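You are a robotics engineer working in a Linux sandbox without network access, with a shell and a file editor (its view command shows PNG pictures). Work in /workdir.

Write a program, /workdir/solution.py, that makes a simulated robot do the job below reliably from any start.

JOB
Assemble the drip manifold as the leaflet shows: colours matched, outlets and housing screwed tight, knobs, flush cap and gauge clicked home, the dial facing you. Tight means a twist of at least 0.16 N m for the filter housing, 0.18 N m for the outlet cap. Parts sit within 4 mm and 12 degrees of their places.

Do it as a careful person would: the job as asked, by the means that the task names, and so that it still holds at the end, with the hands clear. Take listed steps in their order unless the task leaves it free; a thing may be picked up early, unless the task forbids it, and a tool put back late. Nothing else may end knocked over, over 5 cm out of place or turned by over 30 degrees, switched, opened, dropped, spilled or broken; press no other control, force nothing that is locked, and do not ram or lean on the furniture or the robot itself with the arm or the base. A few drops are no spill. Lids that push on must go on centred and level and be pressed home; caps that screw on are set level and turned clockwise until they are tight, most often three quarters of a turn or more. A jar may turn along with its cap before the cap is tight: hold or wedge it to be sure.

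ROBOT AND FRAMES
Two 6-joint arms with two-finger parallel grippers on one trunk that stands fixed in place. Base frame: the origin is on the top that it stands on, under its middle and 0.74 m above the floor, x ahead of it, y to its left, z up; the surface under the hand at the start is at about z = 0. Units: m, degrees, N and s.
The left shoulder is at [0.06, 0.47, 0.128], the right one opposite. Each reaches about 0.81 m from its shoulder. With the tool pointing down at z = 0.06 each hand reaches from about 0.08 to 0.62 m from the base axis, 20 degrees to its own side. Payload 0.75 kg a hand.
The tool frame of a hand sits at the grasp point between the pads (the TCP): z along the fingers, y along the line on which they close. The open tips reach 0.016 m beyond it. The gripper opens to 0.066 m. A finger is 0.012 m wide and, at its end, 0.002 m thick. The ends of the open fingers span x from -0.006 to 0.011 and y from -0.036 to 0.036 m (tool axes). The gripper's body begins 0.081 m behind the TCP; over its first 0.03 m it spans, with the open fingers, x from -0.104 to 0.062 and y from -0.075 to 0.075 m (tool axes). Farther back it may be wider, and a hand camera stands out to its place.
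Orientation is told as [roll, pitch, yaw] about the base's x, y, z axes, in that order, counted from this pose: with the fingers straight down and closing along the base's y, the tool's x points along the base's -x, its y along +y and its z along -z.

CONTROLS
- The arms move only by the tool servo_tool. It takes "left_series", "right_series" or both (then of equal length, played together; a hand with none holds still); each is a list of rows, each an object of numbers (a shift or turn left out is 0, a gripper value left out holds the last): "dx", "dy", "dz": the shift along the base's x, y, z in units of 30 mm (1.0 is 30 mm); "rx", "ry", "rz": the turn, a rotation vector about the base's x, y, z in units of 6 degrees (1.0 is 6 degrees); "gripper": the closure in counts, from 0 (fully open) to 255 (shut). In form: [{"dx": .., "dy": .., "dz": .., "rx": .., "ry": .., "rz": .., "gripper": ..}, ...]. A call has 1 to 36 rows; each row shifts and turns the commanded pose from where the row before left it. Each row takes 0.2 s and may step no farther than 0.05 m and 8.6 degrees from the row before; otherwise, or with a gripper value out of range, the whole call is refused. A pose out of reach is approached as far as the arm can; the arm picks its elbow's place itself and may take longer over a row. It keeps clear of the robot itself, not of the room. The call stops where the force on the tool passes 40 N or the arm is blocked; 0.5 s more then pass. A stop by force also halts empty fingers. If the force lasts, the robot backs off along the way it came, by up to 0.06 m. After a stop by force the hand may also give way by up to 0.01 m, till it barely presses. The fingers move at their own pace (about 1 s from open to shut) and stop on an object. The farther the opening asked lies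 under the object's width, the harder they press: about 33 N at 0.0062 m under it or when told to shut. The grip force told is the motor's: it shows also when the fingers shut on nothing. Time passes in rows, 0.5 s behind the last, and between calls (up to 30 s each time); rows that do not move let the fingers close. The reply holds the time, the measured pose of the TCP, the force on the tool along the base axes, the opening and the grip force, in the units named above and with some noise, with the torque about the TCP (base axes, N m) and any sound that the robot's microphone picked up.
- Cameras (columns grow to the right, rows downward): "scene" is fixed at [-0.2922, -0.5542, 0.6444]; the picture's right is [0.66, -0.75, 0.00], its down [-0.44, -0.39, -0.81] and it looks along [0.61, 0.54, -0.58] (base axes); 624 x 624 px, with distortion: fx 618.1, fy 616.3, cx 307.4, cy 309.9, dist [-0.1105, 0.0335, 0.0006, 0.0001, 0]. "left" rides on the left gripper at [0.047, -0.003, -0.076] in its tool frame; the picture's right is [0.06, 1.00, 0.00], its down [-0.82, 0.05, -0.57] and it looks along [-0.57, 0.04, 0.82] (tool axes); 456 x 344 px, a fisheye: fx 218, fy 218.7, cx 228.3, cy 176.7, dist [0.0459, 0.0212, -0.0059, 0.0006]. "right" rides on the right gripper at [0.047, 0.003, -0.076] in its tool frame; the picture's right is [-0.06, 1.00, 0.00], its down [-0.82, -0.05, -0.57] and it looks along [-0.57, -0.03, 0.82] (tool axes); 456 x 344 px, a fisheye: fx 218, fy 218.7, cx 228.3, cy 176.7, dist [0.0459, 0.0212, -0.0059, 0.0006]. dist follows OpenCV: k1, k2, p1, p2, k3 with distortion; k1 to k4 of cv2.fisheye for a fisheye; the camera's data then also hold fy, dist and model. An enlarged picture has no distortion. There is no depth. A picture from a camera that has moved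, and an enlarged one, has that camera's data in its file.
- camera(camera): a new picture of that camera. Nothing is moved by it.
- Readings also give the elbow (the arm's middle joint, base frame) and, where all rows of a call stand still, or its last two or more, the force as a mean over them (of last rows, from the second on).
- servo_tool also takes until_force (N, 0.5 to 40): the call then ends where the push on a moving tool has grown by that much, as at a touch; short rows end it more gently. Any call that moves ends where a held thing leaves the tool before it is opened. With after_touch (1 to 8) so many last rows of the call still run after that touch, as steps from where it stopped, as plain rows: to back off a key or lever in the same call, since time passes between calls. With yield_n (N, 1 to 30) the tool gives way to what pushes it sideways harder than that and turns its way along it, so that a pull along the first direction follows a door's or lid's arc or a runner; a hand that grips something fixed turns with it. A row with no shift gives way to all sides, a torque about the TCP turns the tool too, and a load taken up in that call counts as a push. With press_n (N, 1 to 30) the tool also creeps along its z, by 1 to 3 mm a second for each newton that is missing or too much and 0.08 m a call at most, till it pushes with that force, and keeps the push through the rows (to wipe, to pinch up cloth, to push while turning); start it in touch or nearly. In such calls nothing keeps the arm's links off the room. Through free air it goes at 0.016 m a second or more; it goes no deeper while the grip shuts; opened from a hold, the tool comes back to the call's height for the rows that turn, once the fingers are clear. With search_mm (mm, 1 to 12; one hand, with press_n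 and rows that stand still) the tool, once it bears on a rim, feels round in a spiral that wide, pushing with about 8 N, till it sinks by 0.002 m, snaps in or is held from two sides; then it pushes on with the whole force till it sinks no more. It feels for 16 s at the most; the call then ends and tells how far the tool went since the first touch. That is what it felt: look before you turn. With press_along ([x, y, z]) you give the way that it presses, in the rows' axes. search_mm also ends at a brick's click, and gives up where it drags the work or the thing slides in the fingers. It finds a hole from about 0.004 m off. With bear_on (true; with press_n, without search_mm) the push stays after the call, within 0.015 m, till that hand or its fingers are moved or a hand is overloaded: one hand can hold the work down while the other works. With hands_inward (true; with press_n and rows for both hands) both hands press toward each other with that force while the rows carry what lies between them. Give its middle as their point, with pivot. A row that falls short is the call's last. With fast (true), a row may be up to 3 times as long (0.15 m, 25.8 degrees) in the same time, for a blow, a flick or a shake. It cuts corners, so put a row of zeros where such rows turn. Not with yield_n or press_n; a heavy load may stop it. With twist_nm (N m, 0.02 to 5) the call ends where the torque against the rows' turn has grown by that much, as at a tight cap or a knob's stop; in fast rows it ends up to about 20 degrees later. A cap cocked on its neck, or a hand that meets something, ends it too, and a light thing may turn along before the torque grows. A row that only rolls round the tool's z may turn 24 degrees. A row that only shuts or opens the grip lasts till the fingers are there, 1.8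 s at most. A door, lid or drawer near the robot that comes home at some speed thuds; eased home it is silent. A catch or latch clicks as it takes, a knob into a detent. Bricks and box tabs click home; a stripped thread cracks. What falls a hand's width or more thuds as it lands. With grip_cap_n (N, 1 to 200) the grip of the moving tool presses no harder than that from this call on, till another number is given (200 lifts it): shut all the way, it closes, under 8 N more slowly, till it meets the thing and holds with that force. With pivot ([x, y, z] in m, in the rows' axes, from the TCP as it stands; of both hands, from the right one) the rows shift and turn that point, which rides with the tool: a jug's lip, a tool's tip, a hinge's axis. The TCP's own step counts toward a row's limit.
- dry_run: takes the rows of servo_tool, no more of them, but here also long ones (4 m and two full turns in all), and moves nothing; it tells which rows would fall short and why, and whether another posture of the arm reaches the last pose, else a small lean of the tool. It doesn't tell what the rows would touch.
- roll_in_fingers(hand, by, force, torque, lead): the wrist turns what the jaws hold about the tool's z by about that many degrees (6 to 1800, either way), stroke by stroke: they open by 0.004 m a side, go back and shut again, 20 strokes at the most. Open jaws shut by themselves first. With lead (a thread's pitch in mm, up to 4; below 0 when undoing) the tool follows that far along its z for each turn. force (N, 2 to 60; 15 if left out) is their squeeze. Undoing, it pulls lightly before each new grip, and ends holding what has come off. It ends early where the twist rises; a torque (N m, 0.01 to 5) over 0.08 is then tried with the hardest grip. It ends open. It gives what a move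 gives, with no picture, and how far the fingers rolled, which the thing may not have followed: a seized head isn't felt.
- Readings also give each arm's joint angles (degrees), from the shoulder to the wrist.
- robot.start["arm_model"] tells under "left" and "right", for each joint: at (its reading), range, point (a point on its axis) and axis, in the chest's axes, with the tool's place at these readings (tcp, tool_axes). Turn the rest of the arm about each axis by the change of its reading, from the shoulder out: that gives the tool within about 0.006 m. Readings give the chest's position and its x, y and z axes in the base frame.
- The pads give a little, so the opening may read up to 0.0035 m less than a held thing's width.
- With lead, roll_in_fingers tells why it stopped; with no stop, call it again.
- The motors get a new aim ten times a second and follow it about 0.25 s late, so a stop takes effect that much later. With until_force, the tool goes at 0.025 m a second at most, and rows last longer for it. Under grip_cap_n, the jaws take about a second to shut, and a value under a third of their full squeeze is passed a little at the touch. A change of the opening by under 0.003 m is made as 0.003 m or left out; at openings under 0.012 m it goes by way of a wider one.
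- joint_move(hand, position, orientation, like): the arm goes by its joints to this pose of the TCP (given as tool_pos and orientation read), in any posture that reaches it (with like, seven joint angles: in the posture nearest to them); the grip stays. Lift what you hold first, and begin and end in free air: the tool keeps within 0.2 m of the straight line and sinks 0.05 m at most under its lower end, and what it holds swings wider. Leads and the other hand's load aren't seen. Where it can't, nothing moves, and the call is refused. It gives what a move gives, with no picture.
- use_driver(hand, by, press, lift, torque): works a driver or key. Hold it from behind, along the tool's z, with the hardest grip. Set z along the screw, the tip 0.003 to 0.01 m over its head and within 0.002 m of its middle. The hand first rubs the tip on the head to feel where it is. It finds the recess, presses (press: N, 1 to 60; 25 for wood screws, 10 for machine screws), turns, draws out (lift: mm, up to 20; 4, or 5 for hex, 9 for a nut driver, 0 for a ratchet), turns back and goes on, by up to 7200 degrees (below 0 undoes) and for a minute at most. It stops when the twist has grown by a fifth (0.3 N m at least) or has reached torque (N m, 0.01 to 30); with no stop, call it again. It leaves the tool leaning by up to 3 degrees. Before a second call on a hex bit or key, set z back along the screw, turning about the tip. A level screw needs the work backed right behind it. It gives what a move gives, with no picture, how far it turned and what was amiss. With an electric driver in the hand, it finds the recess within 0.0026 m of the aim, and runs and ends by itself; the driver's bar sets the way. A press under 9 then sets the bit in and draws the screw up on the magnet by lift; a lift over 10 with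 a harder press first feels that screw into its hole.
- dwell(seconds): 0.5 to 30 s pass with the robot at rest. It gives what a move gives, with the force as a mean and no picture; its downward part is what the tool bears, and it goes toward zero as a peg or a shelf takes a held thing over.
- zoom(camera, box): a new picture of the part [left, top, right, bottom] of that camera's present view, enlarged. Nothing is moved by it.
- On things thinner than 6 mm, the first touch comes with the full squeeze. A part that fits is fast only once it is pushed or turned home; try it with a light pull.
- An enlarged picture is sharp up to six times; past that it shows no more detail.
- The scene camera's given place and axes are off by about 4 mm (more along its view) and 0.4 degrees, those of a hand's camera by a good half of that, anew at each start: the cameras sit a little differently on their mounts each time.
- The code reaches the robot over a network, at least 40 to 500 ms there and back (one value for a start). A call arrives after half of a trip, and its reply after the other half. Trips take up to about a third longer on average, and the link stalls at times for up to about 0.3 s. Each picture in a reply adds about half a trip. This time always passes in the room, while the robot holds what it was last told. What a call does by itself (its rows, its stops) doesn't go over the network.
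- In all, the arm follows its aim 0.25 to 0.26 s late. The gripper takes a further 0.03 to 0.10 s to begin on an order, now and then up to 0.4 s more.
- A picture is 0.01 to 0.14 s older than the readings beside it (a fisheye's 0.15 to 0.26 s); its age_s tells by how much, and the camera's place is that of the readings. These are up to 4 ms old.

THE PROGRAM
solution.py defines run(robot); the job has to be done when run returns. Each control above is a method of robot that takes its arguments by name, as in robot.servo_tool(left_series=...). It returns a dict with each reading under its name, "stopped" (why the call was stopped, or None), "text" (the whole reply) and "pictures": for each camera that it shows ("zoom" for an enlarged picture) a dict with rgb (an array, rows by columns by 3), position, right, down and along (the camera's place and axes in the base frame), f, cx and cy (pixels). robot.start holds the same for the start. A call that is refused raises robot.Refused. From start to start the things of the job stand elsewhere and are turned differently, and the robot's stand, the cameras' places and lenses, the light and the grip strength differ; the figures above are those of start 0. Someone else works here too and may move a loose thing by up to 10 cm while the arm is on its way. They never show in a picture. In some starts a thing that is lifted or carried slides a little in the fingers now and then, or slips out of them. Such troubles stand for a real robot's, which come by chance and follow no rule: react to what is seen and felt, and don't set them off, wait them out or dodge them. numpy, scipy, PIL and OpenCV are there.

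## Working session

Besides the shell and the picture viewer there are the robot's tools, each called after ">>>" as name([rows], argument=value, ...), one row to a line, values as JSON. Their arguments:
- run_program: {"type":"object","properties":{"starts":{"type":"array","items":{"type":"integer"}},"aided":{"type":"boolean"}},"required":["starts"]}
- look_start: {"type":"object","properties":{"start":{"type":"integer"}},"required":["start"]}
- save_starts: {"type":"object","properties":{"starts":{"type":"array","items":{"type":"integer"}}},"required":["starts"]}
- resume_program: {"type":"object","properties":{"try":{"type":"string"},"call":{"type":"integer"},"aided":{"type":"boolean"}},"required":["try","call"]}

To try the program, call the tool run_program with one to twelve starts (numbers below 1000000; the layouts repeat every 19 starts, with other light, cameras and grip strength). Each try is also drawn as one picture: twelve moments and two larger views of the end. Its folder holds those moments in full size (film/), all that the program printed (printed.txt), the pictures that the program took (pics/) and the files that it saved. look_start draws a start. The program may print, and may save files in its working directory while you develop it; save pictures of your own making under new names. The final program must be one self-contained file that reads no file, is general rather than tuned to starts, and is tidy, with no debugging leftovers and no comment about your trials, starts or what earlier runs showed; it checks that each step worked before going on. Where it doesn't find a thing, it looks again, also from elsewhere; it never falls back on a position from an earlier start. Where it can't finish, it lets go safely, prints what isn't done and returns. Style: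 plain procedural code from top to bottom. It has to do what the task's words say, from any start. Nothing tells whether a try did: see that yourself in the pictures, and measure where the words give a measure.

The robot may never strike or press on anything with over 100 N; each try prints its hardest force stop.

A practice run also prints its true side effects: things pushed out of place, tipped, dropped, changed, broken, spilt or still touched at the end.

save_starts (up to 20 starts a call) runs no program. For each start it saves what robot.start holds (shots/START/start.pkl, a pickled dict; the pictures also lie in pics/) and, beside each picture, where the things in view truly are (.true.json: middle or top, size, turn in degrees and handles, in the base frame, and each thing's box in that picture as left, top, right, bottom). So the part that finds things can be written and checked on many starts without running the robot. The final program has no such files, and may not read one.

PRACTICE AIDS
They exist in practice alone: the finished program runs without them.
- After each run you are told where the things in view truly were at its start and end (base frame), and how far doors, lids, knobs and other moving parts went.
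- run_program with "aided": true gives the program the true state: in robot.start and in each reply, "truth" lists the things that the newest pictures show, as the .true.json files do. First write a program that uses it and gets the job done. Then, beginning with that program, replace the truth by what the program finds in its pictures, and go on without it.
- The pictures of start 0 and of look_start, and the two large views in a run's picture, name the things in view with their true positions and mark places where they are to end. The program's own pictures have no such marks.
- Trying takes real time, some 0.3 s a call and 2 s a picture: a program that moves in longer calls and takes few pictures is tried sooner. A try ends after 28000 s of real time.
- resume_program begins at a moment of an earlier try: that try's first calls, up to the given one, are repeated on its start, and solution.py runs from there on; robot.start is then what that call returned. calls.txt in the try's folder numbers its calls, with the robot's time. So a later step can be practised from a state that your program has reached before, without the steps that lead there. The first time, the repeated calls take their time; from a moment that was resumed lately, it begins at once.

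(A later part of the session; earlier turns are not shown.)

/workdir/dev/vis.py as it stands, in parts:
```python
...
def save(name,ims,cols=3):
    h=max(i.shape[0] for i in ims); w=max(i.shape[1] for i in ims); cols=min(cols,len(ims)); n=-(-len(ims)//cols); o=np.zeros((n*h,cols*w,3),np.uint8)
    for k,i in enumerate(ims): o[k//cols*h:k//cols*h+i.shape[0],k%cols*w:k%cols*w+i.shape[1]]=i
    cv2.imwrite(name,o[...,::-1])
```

>>> run_program(starts=[148,149,150,151,152,153,154,155,156,157,158,166])

```text
start 148: the program ran to its end; ended at 1744 s after 927 calls; force stops 1, the hardest at 40 N; side effects: none; picture: runs/060_start148/film.png
truly, at the start (base frame, m): drip manifold middle [0.434, 0.036, 0.039], turned -90.0 degrees; filter screen middle [0.28, 0.126, 0.029], turned -175.0 degrees; flow insert middle [0.214, 0.098, 0.013], turned 170.0 degrees; line marker middle [0.401, -0.333, 0.056], turned -87.0 degrees; flow insert middle [0.242, 0.327, 0.013], turned 161.0 degrees; line marker middle [0.493, -0.328, 0.056], turned -87.0 degrees; flow insert middle [0.359, -0.246, 0.013], turned -166.0 degrees; line marker middle [0.355, -0.335, 0.056], turned -87.0 degrees; flow insert middle [0.317, 0.178, 0.013], turned 125.0 degrees; line marker middle [0.447, -0.331, 0.056], turned -87.0 degrees; filter housing middle [0.506, 0.318, 0.025], turned 41.0 degrees; flush cap middle [0.188, 0.274, 0.008], turned 12.0 degrees; pressure gauge middle [0.413, 0.428, 0.01], turned -68.0 degrees; outlet cap middle [0.302, 0.332, 0.021], turned -80.0 degrees; valve knob middle [0.193, 0.196, 0.008], turned -32.0 degrees; outlet cap middle [0.249, -0.07, 0.021], turned -172.0 degrees
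truly, at the end (base frame, m): drip manifold middle [0.438, 0.038, 0.039], turned -91.0 degrees; filter screen middle [0.451, 0.184, 0.087], turned -115.0 degrees; line marker middle [0.491, 0.059, 0.068], turned -91.0 degrees; line marker middle [0.491, -0.006, 0.068], turned -91.0 degrees; line marker middle [0.49, -0.069, 0.068], turned -91.0 degrees; line marker middle [0.487, -0.134, 0.068], turned -91.0 degrees; filter housing middle [0.452, 0.183, 0.097], turned 56.0 degrees; flush cap middle [0.452, 0.183, 0.129], turned 74.0 degrees; pressure gauge middle [0.451, 0.119, 0.092], turned -91.0 degrees; outlet cap middle [0.45, 0.059, 0.089], turned -61.0 degrees; valve knob middle [0.405, 0.06, 0.054], turned -23.0 degrees; outlet cap middle [0.448, -0.005, 0.089], turned 100.0 degrees; valve knob middle [0.402, -0.068, 0.054], turned -16.0 degrees; outlet cap middle [0.447, -0.069, 0.089], turned -172.0 degrees; valve knob middle [0.401, -0.132, 0.054], turned 129.0 degrees; outlet cap middle [0.446, -0.133, 0.089], turned -20.0 degrees
what was taken for the knob does not look like it; trying again
The manifold is assembled.

start 149: the program ran to its end; ended at 1809 s after 904 calls; force stops 0; side effects: none; picture: runs/060_start149/film.png
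truly, at the start (base frame, m): drip manifold middle [0.434, -0.014, 0.039], turned -90.0 degrees; filter screen middle [0.2, 0.152, 0.029], turned -56.0 degrees; flow insert middle [0.377, 0.376, 0.013], turned -104.0 degrees; line marker middle [0.321, -0.38, 0.056], turned -78.0 degrees; flow insert middle [0.243, 0.044, 0.013], turned 91.0 degrees; line marker middle [0.411, -0.36, 0.056], turned -78.0 degrees; flow insert middle [0.267, -0.116, 0.013], turned 160.0 degrees; line marker middle [0.276, -0.39, 0.056], turned -78.0 degrees; flow insert middle [0.145, 0.035, 0.013], turned 130.0 degrees; line marker middle [0.366, -0.37, 0.056], turned -78.0 degrees; filter housing middle [0.189, 0.373, 0.025], turned 57.0 degrees; flush cap middle [0.388, 0.3, 0.008], turned 109.0 degrees; pressure gauge middle [0.317, 0.408, 0.01], turned 10.0 degrees; outlet cap middle [0.219, -0.033, 0.021], turned 18.0 degrees; valve knob middle [0.37, -0.297, 0.008], turned 134.0 degrees; outlet cap middle [0.138, 0.183, 0.021], turned -154.0 degrees
truly, at the end (base frame, m): drip manifold middle [0.437, -0.014, 0.039], turned -92.0 degrees; filter screen middle [0.452, 0.132, 0.087], turned 2.0 degrees; line marker middle [0.491, 0.006, 0.068], turned -92.0 degrees; line marker middle [0.488, -0.058, 0.068], turned -92.0 degrees; line marker middle [0.487, -0.122, 0.068], turned -92.0 degrees; line marker middle [0.484, -0.185, 0.068], turned -92.0 degrees; filter housing middle [0.452, 0.132, 0.097], turned 11.0 degrees; flush cap middle [0.452, 0.132, 0.129], turned 136.0 degrees; pressure gauge middle [0.45, 0.068, 0.092], turned -91.0 degrees; outlet cap middle [0.447, -0.056, 0.089], turned -71.0 degrees; valve knob middle [0.4, -0.119, 0.054], turned 42.0 degrees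; outlet cap middle [0.448, 0.008, 0.089], turned -149.0 degrees; valve knob middle [0.403, 0.009, 0.054], turned 134.0 degrees; outlet cap middle [0.445, -0.12, 0.089], turned 121.0 degrees; valve knob middle [0.398, -0.183, 0.054], turned -171.0 degrees; outlet cap middle [0.443, -0.184, 0.089], turned -167.0 degrees
The manifold is assembled.

start 150: the program ran to its end; ended at 1661 s after 812 calls; force stops 0; side effects: none; picture: runs/060_start150/film.png
truly, at the start (base frame, m): drip manifold middle [0.434, -0.002, 0.039], turned -90.0 degrees; filter screen middle [0.283, 0.048, 0.029], turned 173.0 degrees; flow insert middle [0.169, -0.101, 0.013], turned -105.0 degrees; line marker middle [0.369, -0.385, 0.056], turned -58.0 degrees; flow insert middle [0.294, 0.115, 0.013], turned -131.0 degrees; line marker middle [0.448, -0.337, 0.056], turned -58.0 degrees; flow insert middle [0.276, -0.133, 0.013], turned -94.0 degrees; line marker middle [0.33, -0.409, 0.056], turned -58.0 degrees; flow insert middle [0.23, 0.122, 0.013], turned -18.0 degrees; line marker middle [0.409, -0.361, 0.056], turned -58.0 degrees; filter housing middle [0.585, 0.28, 0.025], turned 94.0 degrees; flush cap middle [0.133, 0.153, 0.008], turned 37.0 degrees; pressure gauge middle [0.332, 0.353, 0.01], turned 39.0 degrees; outlet cap middle [0.336, 0.272, 0.021], turned 110.0 degrees; valve knob middle [0.15, -0.244, 0.008], turned 9.0 degrees; outlet cap middle [0.206, 0.066, 0.021], turned -161.0 degrees
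truly, at the end (base frame, m): drip manifold middle [0.433, -0.001, 0.039], turned -91.0 degrees; filter screen middle [0.446, 0.146, 0.087], turned -131.0 degrees; line marker middle [0.486, 0.02, 0.068], turned -91.0 degrees; line marker middle [0.485, -0.044, 0.068], turned -91.0 degrees; line marker middle [0.485, -0.107, 0.068], turned -91.0 degrees; line marker middle [0.483, -0.172, 0.068], turned -91.0 degrees; filter housing middle [0.446, 0.145, 0.097], turned 78.0 degrees; flush cap middle [0.446, 0.145, 0.129], turned 110.0 degrees; pressure gauge middle [0.445, 0.081, 0.092], turned -92.0 degrees; outlet cap middle [0.444, 0.021, 0.089], turned 153.0 degrees; valve knob middle [0.398, -0.042, 0.054], turned -64.0 degrees; outlet cap middle [0.441, -0.171, 0.089], turned 128.0 degrees; valve knob middle [0.399, 0.022, 0.054], turned -74.0 degrees; outlet cap middle [0.442, -0.107, 0.089], turned -147.0 degrees; valve knob middle [0.396, -0.17, 0.054], turned -135.0 degrees; outlet cap middle [0.443, -0.043, 0.089], turned -93.0 degrees
The manifold is assembled.

start 151: the program ran to its end; ended at 1866 s after 927 calls; force stops 0; side effects: none; picture: runs/060_start151/film.png
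truly, at the start (base frame, m): drip manifold middle [0.431, 0.048, 0.039], turned -88.0 degrees; filter screen middle [0.164, 0.278, 0.029], turned 91.0 degrees; flow insert middle [0.217, -0.208, 0.013], turned 138.0 degrees; line marker middle [0.381, -0.311, 0.056], turned -93.0 degrees; flow insert middle [0.204, -0.064, 0.013], turned 171.0 degrees; line marker middle [0.473, -0.317, 0.056], turned -93.0 degrees; flow insert middle [0.164, 0.227, 0.013], turned -26.0 degrees; line marker middle [0.335, -0.309, 0.056], turned -93.0 degrees; flow insert middle [0.167, -0.167, 0.013], turned 70.0 degrees; line marker middle [0.427, -0.314, 0.056], turned -93.0 degrees; filter housing middle [0.39, 0.462, 0.025], turned -75.0 degrees; flush cap middle [0.304, 0.319, 0.008], turned -22.0 degrees; pressure gauge middle [0.144, -0.004, 0.01], turned -105.0 degrees; outlet cap middle [0.283, -0.014, 0.021], turned -117.0 degrees; valve knob middle [0.155, -0.079, 0.008], turned 172.0 degrees; outlet cap middle [0.224, 0.13, 0.021], turned 104.0 degrees
truly, at the end (base frame, m): drip manifold middle [0.432, 0.05, 0.039], turned -89.0 degrees; filter screen middle [0.44, 0.196, 0.087], turned 152.0 degrees; line marker middle [0.486, 0.073, 0.068], turned -89.0 degrees; line marker middle [0.486, 0.009, 0.068], turned -89.0 degrees; line marker middle [0.488, -0.055, 0.068], turned -89.0 degrees; line marker middle [0.49, -0.119, 0.068], turned -89.0 degrees; filter housing middle [0.44, 0.196, 0.097], turned 61.0 degrees; flush cap middle [0.44, 0.196, 0.129], turned 23.0 degrees; pressure gauge middle [0.442, 0.132, 0.092], turned -89.0 degrees; outlet cap middle [0.446, -0.056, 0.089], turned 168.0 degrees; valve knob middle [0.399, 0.007, 0.054], turned 129.0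 degrees; outlet cap middle [0.443, 0.072, 0.089], turned 148.0 degrees; valve knob middle [0.398, 0.071, 0.054], turned 42.0 degrees; outlet cap middle [0.444, 0.008, 0.089], turned -93.0 degrees; valve knob middle [0.402, -0.121, 0.054], turned -56.0 degrees; outlet cap middle [0.447, -0.12, 0.089], turned -112.0 degrees
The manifold is assembled.

start 152: the program ran to its end; ended at 1675 s after 882 calls; force stops 0; side effects: none; picture: runs/060_start152/film.png
truly, at the start (base frame, m): drip manifold middle [0.393, -0.001, 0.039], turned -90.0 degrees; filter screen middle [0.238, 0.164, 0.029], turned 63.0 degrees; flow insert middle [0.109, -0.04, 0.013], turned -79.0 degrees; line marker middle [0.321, -0.298, 0.056], turned -89.0 degrees; flow insert middle [0.256, 0.053, 0.013], turned 61.0 degrees; line marker middle [0.413, -0.297, 0.056], turned -89.0 degrees; flow insert middle [0.17, -0.149, 0.013], turned 24.0 degrees; line marker middle [0.275, -0.299, 0.056], turned -89.0 degrees; flow insert middle [0.155, 0.226, 0.013], turned -161.0 degrees; line marker middle [0.367, -0.298, 0.056], turned -89.0 degrees; filter housing middle [0.459, 0.347, 0.025], turned -21.0 degrees; flush cap middle [0.087, 0.297, 0.008], turned -177.0 degrees; pressure gauge middle [0.264, 0.279, 0.01], turned -160.0 degrees; outlet cap middle [0.267, 0.444, 0.021], turned -105.0 degrees; valve knob middle [0.214, 0.109, 0.008], turned -3.0 degrees; outlet cap middle [0.357, 0.376, 0.021], turned -61.0 degrees
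truly, at the end (base frame, m): drip manifold middle [0.393, 0.001, 0.039], turned -91.0 degrees; filter screen middle [0.407, 0.147, 0.087], turned 121.0 degrees; line marker middle [0.447, 0.022, 0.068], turned -91.0 degrees; line marker middle [0.445, -0.042, 0.068], turned -91.0 degrees; line marker middle [0.444, -0.106, 0.068], turned -91.0 degrees; line marker middle [0.442, -0.17, 0.068], turned -91.0 degrees; filter housing middle [0.408, 0.147, 0.097], turned 44.0 degrees; flush cap middle [0.408, 0.147, 0.129], turned -59.0 degrees; pressure gauge middle [0.406, 0.083, 0.092], turned -92.0 degrees; outlet cap middle [0.405, 0.023, 0.089], turned -109.0 degrees; valve knob middle [0.355, -0.168, 0.054], turned -80.0 degrees; outlet cap middle [0.4, -0.169, 0.089], turned 151.0 degrees; valve knob middle [0.357, -0.104, 0.054], turned 121.0 degrees; outlet cap middle [0.402, -0.105, 0.089], turned 167.0 degrees; valve knob middle [0.358, -0.04, 0.054], turned 99.0 degrees; outlet cap middle [0.403, -0.041, 0.089], turned 158.0 degrees
what was taken for the knob does not look like it; trying again
the marker is not home; trying again
The manifold is assembled.

start 153: the program ran to its end; ended at 1551 s after 827 calls; force stops 0; side effects: none; picture: runs/060_start153/film.png
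truly, at the start (base frame, m): drip manifold middle [0.409, -0.049, 0.039], turned -93.0 degrees; filter screen middle [0.19, 0.264, 0.029], turned 37.0 degrees; flow insert middle [0.41, 0.24, 0.013], turned -82.0 degrees; line marker middle [0.395, -0.376, 0.056], turned -104.0 degrees; flow insert middle [0.499, 0.397, 0.013], turned -147.0 degrees; line marker middle [0.485, -0.399, 0.056], turned -104.0 degrees; flow insert middle [0.171, 0.059, 0.013], turned 87.0 degrees; line marker middle [0.351, -0.365, 0.056], turned -104.0 degrees; flow insert middle [0.263, 0.103, 0.013], turned 46.0 degrees; line marker middle [0.44, -0.388, 0.056], turned -104.0 degrees; filter housing middle [0.318, 0.359, 0.025], turned -170.0 degrees; flush cap middle [0.564, 0.234, 0.008], turned 78.0 degrees; pressure gauge middle [0.537, 0.303, 0.01], turned -56.0 degrees; outlet cap middle [0.153, 0.16, 0.021], turned -104.0 degrees; valve knob middle [0.259, -0.151, 0.008], turned -165.0 degrees; outlet cap middle [0.28, 0.045, 0.021], turned 65.0 degrees
truly, at the end (base frame, m): drip manifold middle [0.408, -0.051, 0.039], turned -93.0 degrees; filter screen middle [0.428, 0.094, 0.087], turned 95.0 degrees; line marker middle [0.462, -0.032, 0.068], turned -93.0 degrees; line marker middle [0.461, -0.096, 0.068], turned -93.0 degrees; line marker middle [0.455, -0.16, 0.068], turned -93.0 degrees; line marker middle [0.45, -0.223, 0.068], turned -93.0 degrees; filter housing middle [0.427, 0.094, 0.097], turned 12.0 degrees; flush cap middle [0.427, 0.094, 0.129], turned 103.0 degrees; pressure gauge middle [0.424, 0.03, 0.092], turned -93.0 degrees; outlet cap middle [0.409, -0.221, 0.089], turned 159.0 degrees; valve knob middle [0.371, -0.091, 0.054], turned 131.0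 degrees; outlet cap middle [0.413, -0.157, 0.089], turned -18.0 degrees; valve knob middle [0.375, -0.027, 0.054], turned -67.0 degrees; outlet cap middle [0.416, -0.093, 0.089], turned -19.0 degrees; valve knob middle [0.364, -0.219, 0.054], turned 95.0 degrees; outlet cap middle [0.42, -0.029, 0.089], turned -67.0 degrees
The manifold is assembled.

start 154: the program ran to its end; ended at 5002 s after 2250 calls; force stops 0; side effects: none; picture: runs/060_start154/film.png
truly, at the start (base frame, m): drip manifold middle [0.434, -0.014, 0.039], turned -90.0 degrees; filter screen middle [0.308, -0.065, 0.029], turned -157.0 degrees; flow insert middle [0.287, -0.129, 0.013], turned -168.0 degrees; line marker middle [0.361, -0.35, 0.056], turned -96.0 degrees; flow insert middle [0.324, 0.037, 0.013], turned 118.0 degrees; line marker middle [0.452, -0.36, 0.056], turned -96.0 degrees; flow insert middle [0.128, -0.27, 0.013], turned 140.0 degrees; line marker middle [0.315, -0.345, 0.056], turned -96.0 degrees; flow insert middle [0.205, 0.251, 0.013], turned 134.0 degrees; line marker middle [0.407, -0.355, 0.056], turned -96.0 degrees; filter housing middle [0.509, 0.29, 0.025], turned 113.0 degrees; flush cap middle [0.105, 0.323, 0.008], turned -23.0 degrees; pressure gauge middle [0.217, 0.107, 0.01], turned 139.0 degrees; outlet cap middle [0.248, 0.358, 0.021], turned 163.0 degrees; valve knob middle [0.413, -0.479, 0.008], turned 91.0 degrees; outlet cap middle [0.124, 0.194, 0.021], turned -140.0 degrees
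truly, at the end (base frame, m): drip manifold middle [0.44, -0.01, 0.039], turned -90.0 degrees; filter screen middle [0.451, 0.136, 0.087], turned -104.0 degrees; line marker middle [0.487, 0.044, 0.049], turned -89.0 degrees; line marker middle [0.452, -0.36, 0.056], turned -96.0 degrees; line marker middle [0.315, -0.346, 0.056], turned -96.0 degrees; line marker middle [0.407, -0.355, 0.056], turned -96.0 degrees; filter housing middle [0.451, 0.136, 0.097], turned 94.0 degrees; flush cap middle [0.451, 0.136, 0.129], turned 53.0 degrees; pressure gauge middle [0.451, 0.072, 0.092], turned -90.0 degrees; outlet cap middle [0.451, 0.012, 0.089], turned -82.0 degrees; valve knob middle [0.405, -0.116, 0.054], turned 95.0 degrees; outlet cap middle [0.45, -0.18, 0.089], turned 112.0 degrees; valve knob middle [0.406, -0.052, 0.054], turned -102.0 degrees; outlet cap middle [0.451, -0.052, 0.089], turned 136.0 degrees; valve knob middle [0.405, -0.18, 0.054], turned 56.0 degrees; outlet cap middle [0.45, -0.116, 0.089], turned 1.0 degrees
the gauge left the fingers; trying again
the fingers did not get hold of the gauge; trying again
the fingers did not get hold of the gauge; trying again
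the marker is not home; trying again
the fingers did not get hold of the marker; trying again
the fingers did not get hold of the marker; trying again
no marker is to be seen; trying again
no marker is to be seen; trying again
no marker is to be seen; trying again
no marker is to be seen; trying again
no marker is to be seen; trying again
no marker is to be seen; trying again
no marker is to be seen; trying again
no marker is to be seen; trying again
no marker is to be seen; trying again
no marker is to be seen; trying again
no marker is to be seen; trying again
no marker is to be seen; trying again
no marker is to be seen; trying again
Giving up: the marker could not be fitted.
Not done: green marker, orange marker, blue marker, red marker.

start 155: the program ran to its end; ended at 1681 s after 876 calls; force stops 0; side effects: none; picture: runs/060_start155/film.png
truly, at the start (base frame, m): drip manifold middle [0.416, 0.012, 0.039], turned -91.0 degrees; filter screen middle [0.196, 0.237, 0.029], turned 50.0 degrees; flow insert middle [0.301, -0.092, 0.013], turned -123.0 degrees; line marker middle [0.289, -0.354, 0.056], turned -86.0 degrees; flow insert middle [0.363, 0.295, 0.013], turned -71.0 degrees; line marker middle [0.381, -0.347, 0.056], turned -86.0 degrees; flow insert middle [0.306, -0.03, 0.013], turned -68.0 degrees; line marker middle [0.243, -0.357, 0.056], turned -86.0 degrees; flow insert middle [0.239, -0.251, 0.013], turned 1.0 degrees; line marker middle [0.335, -0.35, 0.056], turned -86.0 degrees; filter housing middle [0.443, 0.295, 0.025], turned -140.0 degrees; flush cap middle [0.535, 0.313, 0.008], turned 105.0 degrees; pressure gauge middle [0.182, -0.175, 0.01], turned 156.0 degrees; outlet cap middle [0.089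, 0.3, 0.021], turned -8.0 degrees; valve knob middle [0.193, -0.077, 0.008], turned 14.0 degrees; outlet cap middle [0.282, 0.298, 0.021], turned -127.0 degrees
truly, at the end (base frame, m): drip manifold middle [0.414, 0.011, 0.039], turned -93.0 degrees; filter screen middle [0.432, 0.157, 0.087], turned 106.0 degrees; line marker middle [0.469, 0.031, 0.068], turned -93.0 degrees; line marker middle [0.464, -0.033, 0.068], turned -93.0 degrees; line marker middle [0.464, -0.098, 0.068], turned -93.0 degrees; line marker middle [0.457, -0.161, 0.068], turned -93.0 degrees; filter housing middle [0.432, 0.157, 0.097], turned 42.0 degrees; flush cap middle [0.432, 0.157, 0.129], turned 118.0 degrees; pressure gauge middle [0.429, 0.093, 0.092], turned -93.0 degrees; outlet cap middle [0.426, 0.033, 0.089], turned -149.0 degrees; valve knob middle [0.378, -0.029, 0.054], turned -62.0 degrees; outlet cap middle [0.416, -0.159, 0.089], turned 110.0 degrees; valve knob middle [0.374, -0.093, 0.054], turned 75.0 degrees; outlet cap middle [0.423, -0.031, 0.089], turned -60.0 degrees; valve knob middle [0.381, 0.035, 0.054], turned 106.0 degrees; outlet cap middle [0.419, -0.095, 0.089], turned -49.0 degrees
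The manifold is assembled.

start 156: the program ran to its end; ended at 1735 s after 905 calls; force stops 0; side effects: none; picture: runs/060_start156/film.png
truly, at the start (base frame, m): drip manifold middle [0.434, -0.014, 0.039], turned -90.0 degrees; filter screen middle [0.472, 0.343, 0.029], turned 84.0 degrees; flow insert middle [0.362, 0.244, 0.013], turned 173.0 degrees; line marker middle [0.369, -0.366, 0.056], turned -103.0 degrees; flow insert middle [0.238, -0.027, 0.013], turned -17.0 degrees; line marker middle [0.458, -0.386, 0.056], turned -103.0 degrees; flow insert middle [0.321, -0.23, 0.013], turned 59.0 degrees; line marker middle [0.324, -0.356, 0.056], turned -103.0 degrees; flow insert middle [0.074, 0.057, 0.013], turned -135.0 degrees; line marker middle [0.413, -0.376, 0.056], turned -103.0 degrees; filter housing middle [0.359, 0.35, 0.025], turned -20.0 degrees; flush cap middle [0.499, 0.249, 0.008], turned -115.0 degrees; pressure gauge middle [0.192, 0.283, 0.01], turned 55.0 degrees; outlet cap middle [0.298, 0.07, 0.021], turned -132.0 degrees; valve knob middle [0.286, -0.002, 0.008], turned 25.0 degrees; outlet cap middle [0.234, 0.034, 0.021], turned -86.0 degrees
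truly, at the end (base frame, m): drip manifold middle [0.43, -0.012, 0.039], turned -92.0 degrees; filter screen middle [0.445, 0.133, 0.087], turned 98.0 degrees; line marker middle [0.486, 0.008, 0.068], turned -92.0 degrees; line marker middle [0.481, -0.056, 0.068], turned -92.0 degrees; line marker middle [0.48, -0.12, 0.068], turned -92.0 degrees; line marker middle [0.477, -0.184, 0.068], turned -92.0 degrees; filter housing middle [0.445, 0.133, 0.097], turned 28.0 degrees; flush cap middle [0.445, 0.133, 0.129], turned -105.0 degrees; pressure gauge middle [0.443, 0.069, 0.092], turned -92.0 degrees; outlet cap middle [0.441, 0.009, 0.089], turned -92.0 degrees; valve knob middle [0.396, 0.011, 0.054], turned 39.0 degrees; outlet cap middle [0.436, -0.183, 0.089], turned 65.0 degrees; valve knob middle [0.394, -0.053, 0.054], turned 149.0 degrees; outlet cap middle [0.438, -0.119, 0.089], turned -108.0 degrees; valve knob middle [0.393, -0.117, 0.054], turned -165.0 degrees; outlet cap middle [0.439, -0.055, 0.089], turned -105.0 degrees
the cap is not where it was; trying again
the cap is not where it was; trying again
The manifold is assembled.

start 157: the program ran to its end; ended at 1829 s after 877 calls; force stops 0; side effects: none; picture: runs/060_start157/film.png
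truly, at the start (base frame, m): drip manifold middle [0.42, 0.056, 0.039], turned -90.0 degrees; filter screen middle [0.28, 0.416, 0.029], turned -112.0 degrees; flow insert middle [0.163, 0.155, 0.013], turned 13.0 degrees; line marker middle [0.397, -0.309, 0.056], turned -111.0 degrees; flow insert middle [0.501, 0.329, 0.013], turned 45.0 degrees; line marker middle [0.483, -0.342, 0.056], turned -111.0 degrees; flow insert middle [0.229, -0.098, 0.013], turned -66.0 degrees; line marker middle [0.354, -0.293, 0.056], turned -111.0 degrees; flow insert middle [0.143, -0.111, 0.013], turned 54.0 degrees; line marker middle [0.44, -0.326, 0.056], turned -111.0 degrees; filter housing middle [0.158, 0.245, 0.025], turned 65.0 degrees; flush cap middle [0.296, 0.026, 0.008], turned 126.0 degrees; pressure gauge middle [0.231, 0.284, 0.01], turned -79.0 degrees; outlet cap middle [0.356, 0.345, 0.021], turned 131.0 degrees; valve knob middle [0.23, -0.014, 0.008], turned 74.0 degrees; outlet cap middle [0.066, 0.309, 0.021], turned -115.0 degrees
truly, at the end (base frame, m): drip manifold middle [0.42, 0.058, 0.039], turned -91.0 degrees; filter screen middle [0.433, 0.203, 0.087], turned -99.0 degrees; line marker middle [0.472, 0.079, 0.068], turned -91.0 degrees; line marker middle [0.471, 0.015, 0.068], turned -91.0 degrees; line marker middle [0.474, -0.049, 0.068], turned -91.0 degrees; line marker middle [0.472, -0.113, 0.068], turned -91.0 degrees; filter housing middle [0.432, 0.204, 0.097], turned 31.0 degrees; flush cap middle [0.432, 0.204, 0.129], turned -172.0 degrees; pressure gauge middle [0.432, 0.14, 0.092], turned -91.0 degrees; outlet cap middle [0.43, 0.016, 0.089], turned 132.0 degrees; valve knob middle [0.384, -0.112, 0.054], turned -1.0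 degrees; outlet cap middle [0.431, 0.08, 0.089], turned -41.0 degrees; valve knob middle [0.385, -0.048, 0.054], turned 12.0 degrees; outlet cap middle [0.429, -0.112, 0.089], turned -77.0 degrees; valve knob middle [0.386, 0.08, 0.054], turned -82.0 degrees; outlet cap middle [0.43, -0.048, 0.089], turned 59.0 degrees
The manifold is assembled.

start 158: the program ran to its end; ended at 1594 s after 824 calls; force stops 0; side effects: none; picture: runs/060_start158/film.png
truly, at the start (base frame, m): drip manifold middle [0.384, 0.036, 0.039], turned -90.0 degrees; filter screen middle [0.39, 0.42, 0.029], turned -110.0 degrees; flow insert middle [0.202, -0.142, 0.013], turned 159.0 degrees; line marker middle [0.385, -0.297, 0.056], turned -89.0 degrees; flow insert middle [0.15, 0.213, 0.013], turned 104.0 degrees; line marker middle [0.477, -0.295, 0.056], turned -89.0 degrees; flow insert middle [0.196, 0.108, 0.013], turned 169.0 degrees; line marker middle [0.339, -0.298, 0.056], turned -89.0 degrees; flow insert middle [0.229, 0.318, 0.013], turned -103.0 degrees; line marker middle [0.431, -0.296, 0.056], turned -89.0 degrees; filter housing middle [0.219, 0.419, 0.025], turned -102.0 degrees; flush cap middle [0.274, 0.117, 0.008], turned -87.0 degrees; pressure gauge middle [0.122, 0.306, 0.01], turned 143.0 degrees; outlet cap middle [0.067, 0.219, 0.021], turned 160.0 degrees; valve knob middle [0.256, -0.147, 0.008], turned -158.0 degrees; outlet cap middle [0.264, 0.044, 0.021], turned -109.0 degrees
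truly, at the end (base frame, m): drip manifold middle [0.387, 0.037, 0.039], turned -90.0 degrees; filter screen middle [0.399, 0.184, 0.087], turned -98.0 degrees; line marker middle [0.443, 0.059, 0.068], turned -90.0 degrees; line marker middle [0.44, -0.005, 0.068], turned -90.0 degrees; line marker middle [0.441, -0.069, 0.068], turned -89.0 degrees; line marker middle [0.443, -0.133, 0.068], turned -91.0 degrees; filter housing middle [0.399, 0.183, 0.097], turned -15.0 degrees; flush cap middle [0.399, 0.183, 0.129], turned -44.0 degrees; pressure gauge middle [0.398, 0.119, 0.092], turned -90.0 degrees; outlet cap middle [0.398, 0.059, 0.089], turned -129.0 degrees; valve knob middle [0.353, -0.133, 0.054], turned 170.0 degrees; outlet cap middle [0.398, -0.133, 0.089], turned 40.0 degrees; valve knob middle [0.353, -0.005, 0.054], turned 107.0 degrees; outlet cap middle [0.398, -0.069, 0.089], turned 116.0 degrees; valve knob middle [0.353, 0.059, 0.054], turned -60.0 degrees; outlet cap middle [0.398, -0.005, 0.089], turned -120.0 degrees
The manifold is assembled.

start 166: the program ran to its end; ended at 1733 s after 915 calls; force stops 0; side effects: none; picture: runs/060_start166/film.png
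truly, at the start (base frame, m): drip manifold middle [0.439, -0.015, 0.039], turned -91.0 degrees; filter screen middle [0.535, 0.332, 0.029], turned 91.0 degrees; flow insert middle [0.188, 0.174, 0.013], turned 56.0 degrees; line marker middle [0.378, -0.356, 0.056], turned -86.0 degrees; flow insert middle [0.133, 0.343, 0.013], turned -104.0 degrees; line marker middle [0.469, -0.35, 0.056], turned -86.0 degrees; flow insert middle [0.318, -0.023, 0.013], turned 162.0 degrees; line marker middle [0.332, -0.359, 0.056], turned -86.0 degrees; flow insert middle [0.228, 0.292, 0.013], turned -9.0 degrees; line marker middle [0.423, -0.353, 0.056], turned -86.0 degrees; filter housing middle [0.106, 0.082, 0.025], turned -58.0 degrees; flush cap middle [0.066, 0.192, 0.008], turned -62.0 degrees; pressure gauge middle [0.308, 0.242, 0.01], turned 51.0 degrees; outlet cap middle [0.204, 0.07, 0.021], turned -16.0 degrees; valve knob middle [0.33, -0.071, 0.008], turned 76.0 degrees; outlet cap middle [0.457, 0.365, 0.021], turned -50.0 degrees
truly, at the end (base frame, m): drip manifold middle [0.436, -0.014, 0.039], turned -90.0 degrees; filter screen middle [0.447, 0.133, 0.087], turned 105.0 degrees; line marker middle [0.489, 0.008, 0.068], turned -90.0 degrees; line marker middle [0.488, -0.056, 0.068], turned -90.0 degrees; line marker middle [0.491, -0.12, 0.068], turned -90.0 degrees; line marker middle [0.487, -0.184, 0.068], turned -90.0 degrees; filter housing middle [0.448, 0.132, 0.097], turned 55.0 degrees; flush cap middle [0.448, 0.132, 0.129], turned 27.0 degrees; pressure gauge middle [0.447, 0.068, 0.092], turned -90.0 degrees; outlet cap middle [0.446, -0.184, 0.089], turned -109.0 degrees; valve knob middle [0.402, 0.009, 0.054], turned 105.0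 degrees; outlet cap middle [0.447, 0.008, 0.089], turned -67.0 degrees; valve knob middle [0.401, -0.183, 0.054], turned -43.0 degrees; outlet cap middle [0.447, -0.056, 0.089], turned 91.0 degrees; valve knob middle [0.401, -0.119, 0.054], turned -59.0 degrees; outlet cap middle [0.446, -0.12, 0.089], turned 106.0 degrees
what was taken for the knob does not look like it; trying again
The manifold is assembled.
```

```bash
cd /workdir && ls runs/060_start154/ runs/060_start154/film | head -40; cat runs/060_start154/printed.txt; cat tmp/mont.py; grep -n "" runs/060_start154/calls.txt | sed -n 1,5p
```

```text
runs/060_start154/:
calls.txt
film
film.png
pics
printed.txt
solution.py

runs/060_start154/film:
00_0s.png
01_81s.png
02_246s.png
03_493s.png
04_845s.png
05_1169s.png
06_1779s.png
07_2438s.png
08_3000s.png
09_3504s.png
10_4308s.png
11_5002s.png
the gauge left the fingers; trying again
the fingers did not get hold of the gauge; trying again
the fingers did not get hold of the gauge; trying again
the marker is not home; trying again
the fingers did not get hold of the marker; trying again
the fingers did not get hold of the marker; trying again
no marker is to be seen; trying again
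no marker is to be seen; trying again
no marker is to be seen; trying again
no marker is to be seen; trying again
no marker is to be seen; trying again
no marker is to be seen; trying again
no marker is to be seen; trying again
no marker is to be seen; trying again
no marker is to be seen; trying again
no marker is to be seen; trying again
no marker is to be seen; trying again
no marker is to be seen; trying again
no marker is to be seen; trying again
Giving up: the marker could not be fitted.
Not done: green marker, orange marker, blue marker, red marker.
import sys
from PIL import Image, ImageDraw
out=sys.argv[1]; cols=int(sys.argv[2]); w=int(sys.argv[3]); fs=sys.argv[4:]
ims=[Image.open(f).convert('RGB') for f in fs]
ims=[i.resize((w,int(w*i.height/i.width)),Image.LANCZOS) for i in ims]
h=max(i.height for i in ims); rows=(len(ims)+cols-1)//cols
im=Image.new('RGB',(w*cols,h*rows))
for k,i in enumerate(ims):
    im.paste(i,((k%cols)*w,(k//cols)*h))
    ImageDraw.Draw(im).text(((k%cols)*w+3,(k//cols)*h+3),fs[k].split('/')[-1][:-4],fill=(255,255,0))
im.save(out)
1:1 3.1 s servo_tool
2:2 5.1 s servo_tool
3:3 5.4 s camera
4:4 10.1 s servo_tool
5:5 10.4 s camera
```

View /workdir/runs/060_start154/film.png

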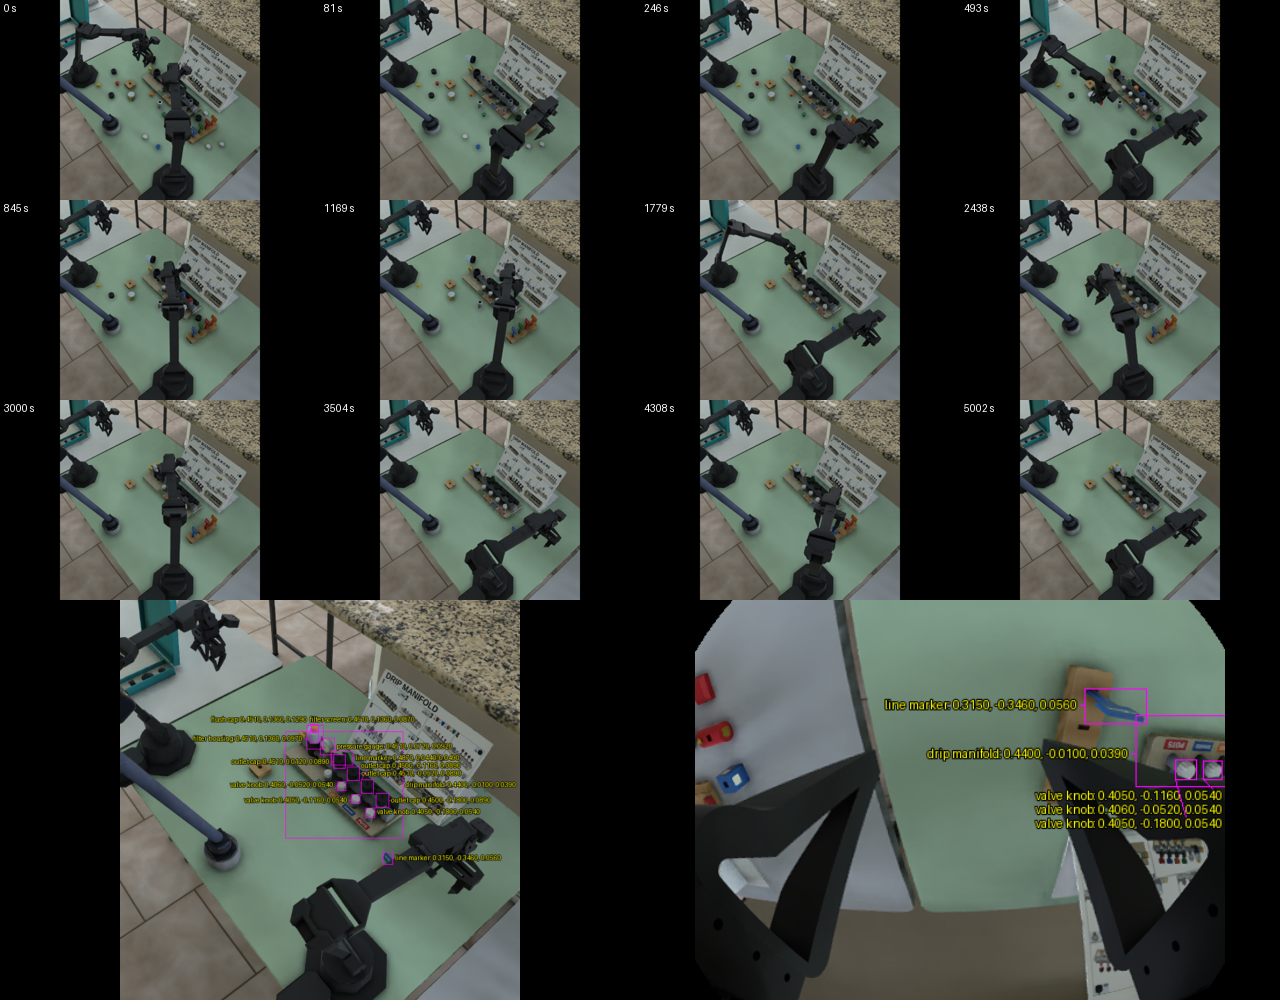

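```bash
cd /workdir && python - <<'E'
from PIL import Image, ImageDraw
import glob
starts=[148,149,150,151,152,153,154,155,156,157,158,166]
W,H=500,380
for part,ss in enumerate((starts[:6],starts[6:])):
    im=Image.new('RGB',(W*3,H*2))
    for k,s in enumerate(ss):
        f=sorted(glob.glob(f'runs/060_start{s}/film/*.png'))[-1]
        i=Image.open(f).convert('RGB')
        sc=i.width/624
        if k==0: print(i.size)
        c=i.crop((int(225*sc),int(130*sc),int(525*sc),int(358*sc))).resize((W,H),Image.LANCZOS)
        im.paste(c,((k%3)*W,(k//3)*H))
        ImageDraw.Draw(im).text(((k%3)*W+4,(k//3)*H+4),str(s),fill=(255,255,0))
    im.save(f'tmp/end060_{part}.png')
E
ls runs/060_start154/pics | wc -l; ls runs/060_start154/pics | sed -n '1,6p'; awk '{print $2}' runs/060_start154/calls.txt | tail -1; grep -n "stop\|force" runs/060_start148/calls.txt | head
```

```text
(640, 400)
(640, 400)
1548
000_left.json
000_left.png
000_right.json
000_right.png
000_scene.json
000_scene.png
5001.4
```

View /workdir/tmp/end060_0.png

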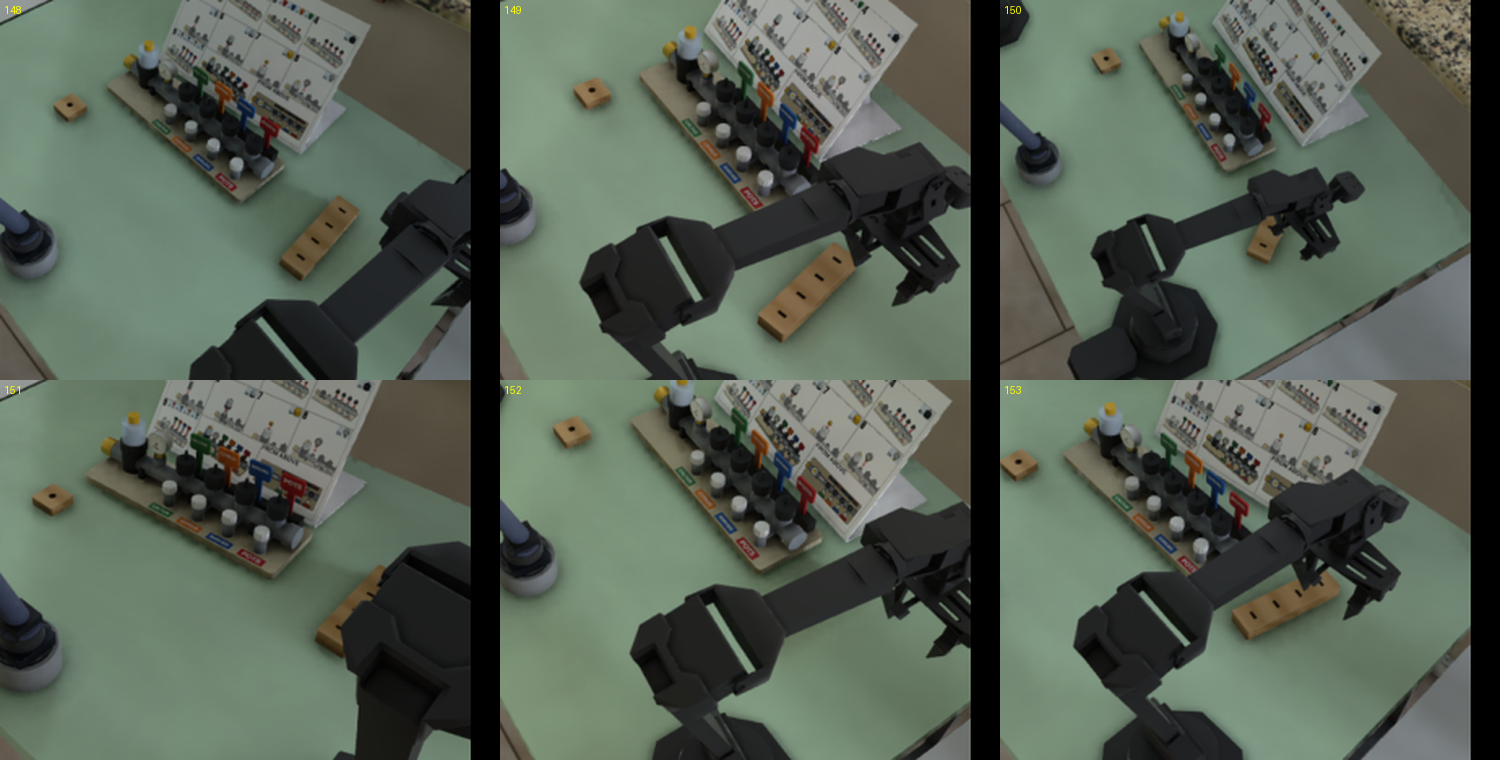

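View /workdir/tmp/end060_1.png

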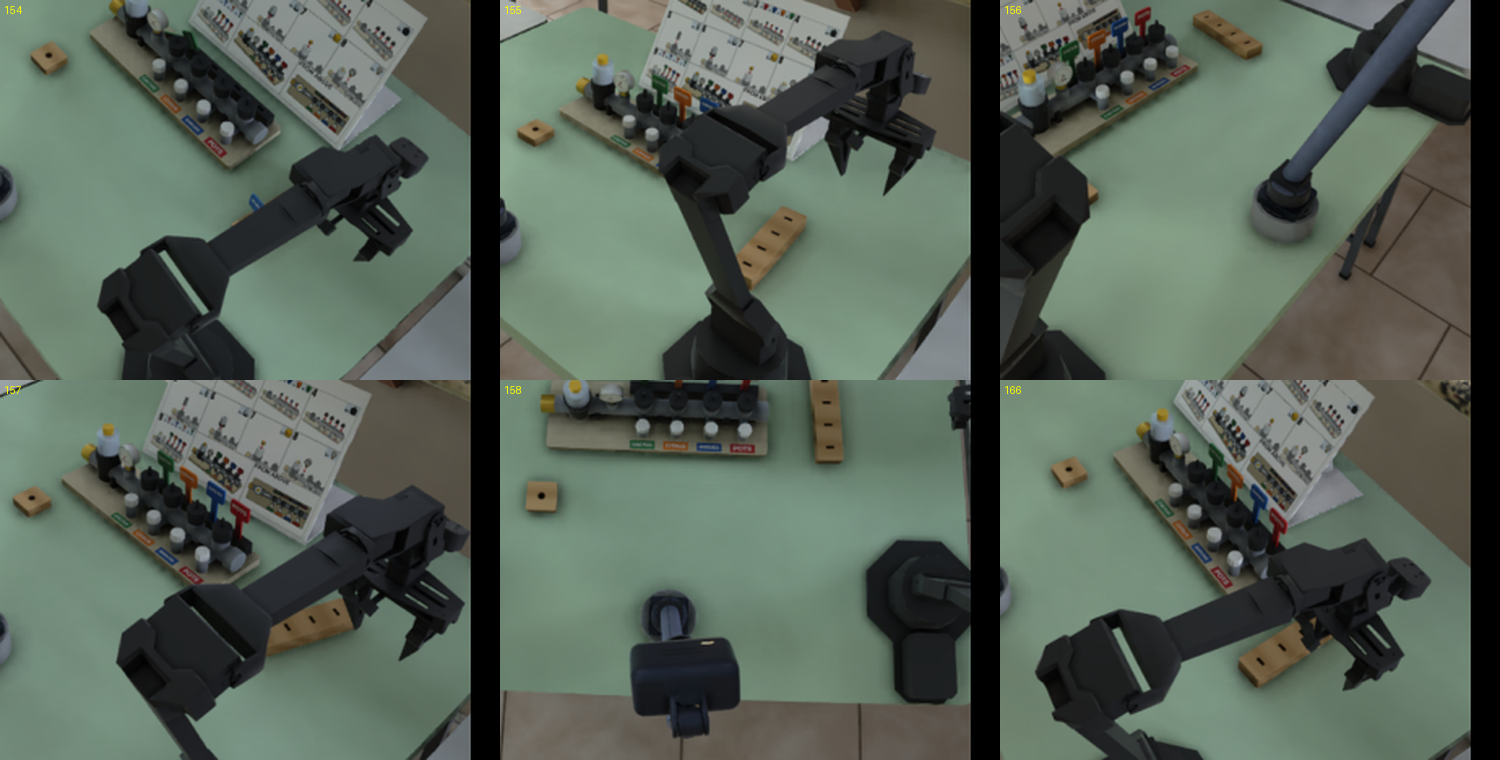

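```bash
cd /workdir && sed -n '/^def fit_one/,/^def /p;/^def is_home/,/^def /p' solution.py | head -5; grep -n "^def " solution.py | sed -n '150,230p' | awk -F'[ (]' '{printf "%s ", $2}'; echo; awk '$2>1750 && $2<2500' runs/060_start154/calls.txt | awk '{print $4}' | sort | uniq -c; awk '$2>1750' runs/060_start154/calls.txt | head -2; ls runs/060_start154/pics | grep png | awk -F_ '{print $1}' | sort -n | uniq | awk 'NR%40==0' | tr '\n' ' '; cat runs/060_start154/pics/000_right.json; grep -v "servo_tool$\|camera$\|zoom$" runs/060_start148/calls.txt | awk '{$1="";$2="";$3="";print}' | sort | uniq -c
```

```text
turn_in_place screw height_seen finish view_pose view_from find_labels find_leaflet find_rack markers_in find_markers survey get_to_know own_parts new_job new_place leaflet_steps serving_arms bringing_arms plan_mounting mount doubt_round prepare suitable views_near look_for advance put_aside recover fill stand_back run 
     89 camera
    211 servo_tool
     26 zoom
787 1750.9 s servo_tool
788 1751.2 s camera
119 271 440 673 815 964 1068 1174 1277 1378 1483 1586 1686 1789 1891 1995 2097 2196 2300 {"position": [0.2679, -0.1593, 0.3029], "right": [0.0602, 0.9982, -0.0095], "down": [0.8218, -0.0441, 0.568], "along": [0.5665, -0.0421, -0.823], "f": 218.0, "cx": 228.3, "cy": 176.7, "fy": 218.7, "dist": [0.0459, 0.0212, -0.0059, 0.0006], "model": "fisheye", "age_s": 0.182}
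```

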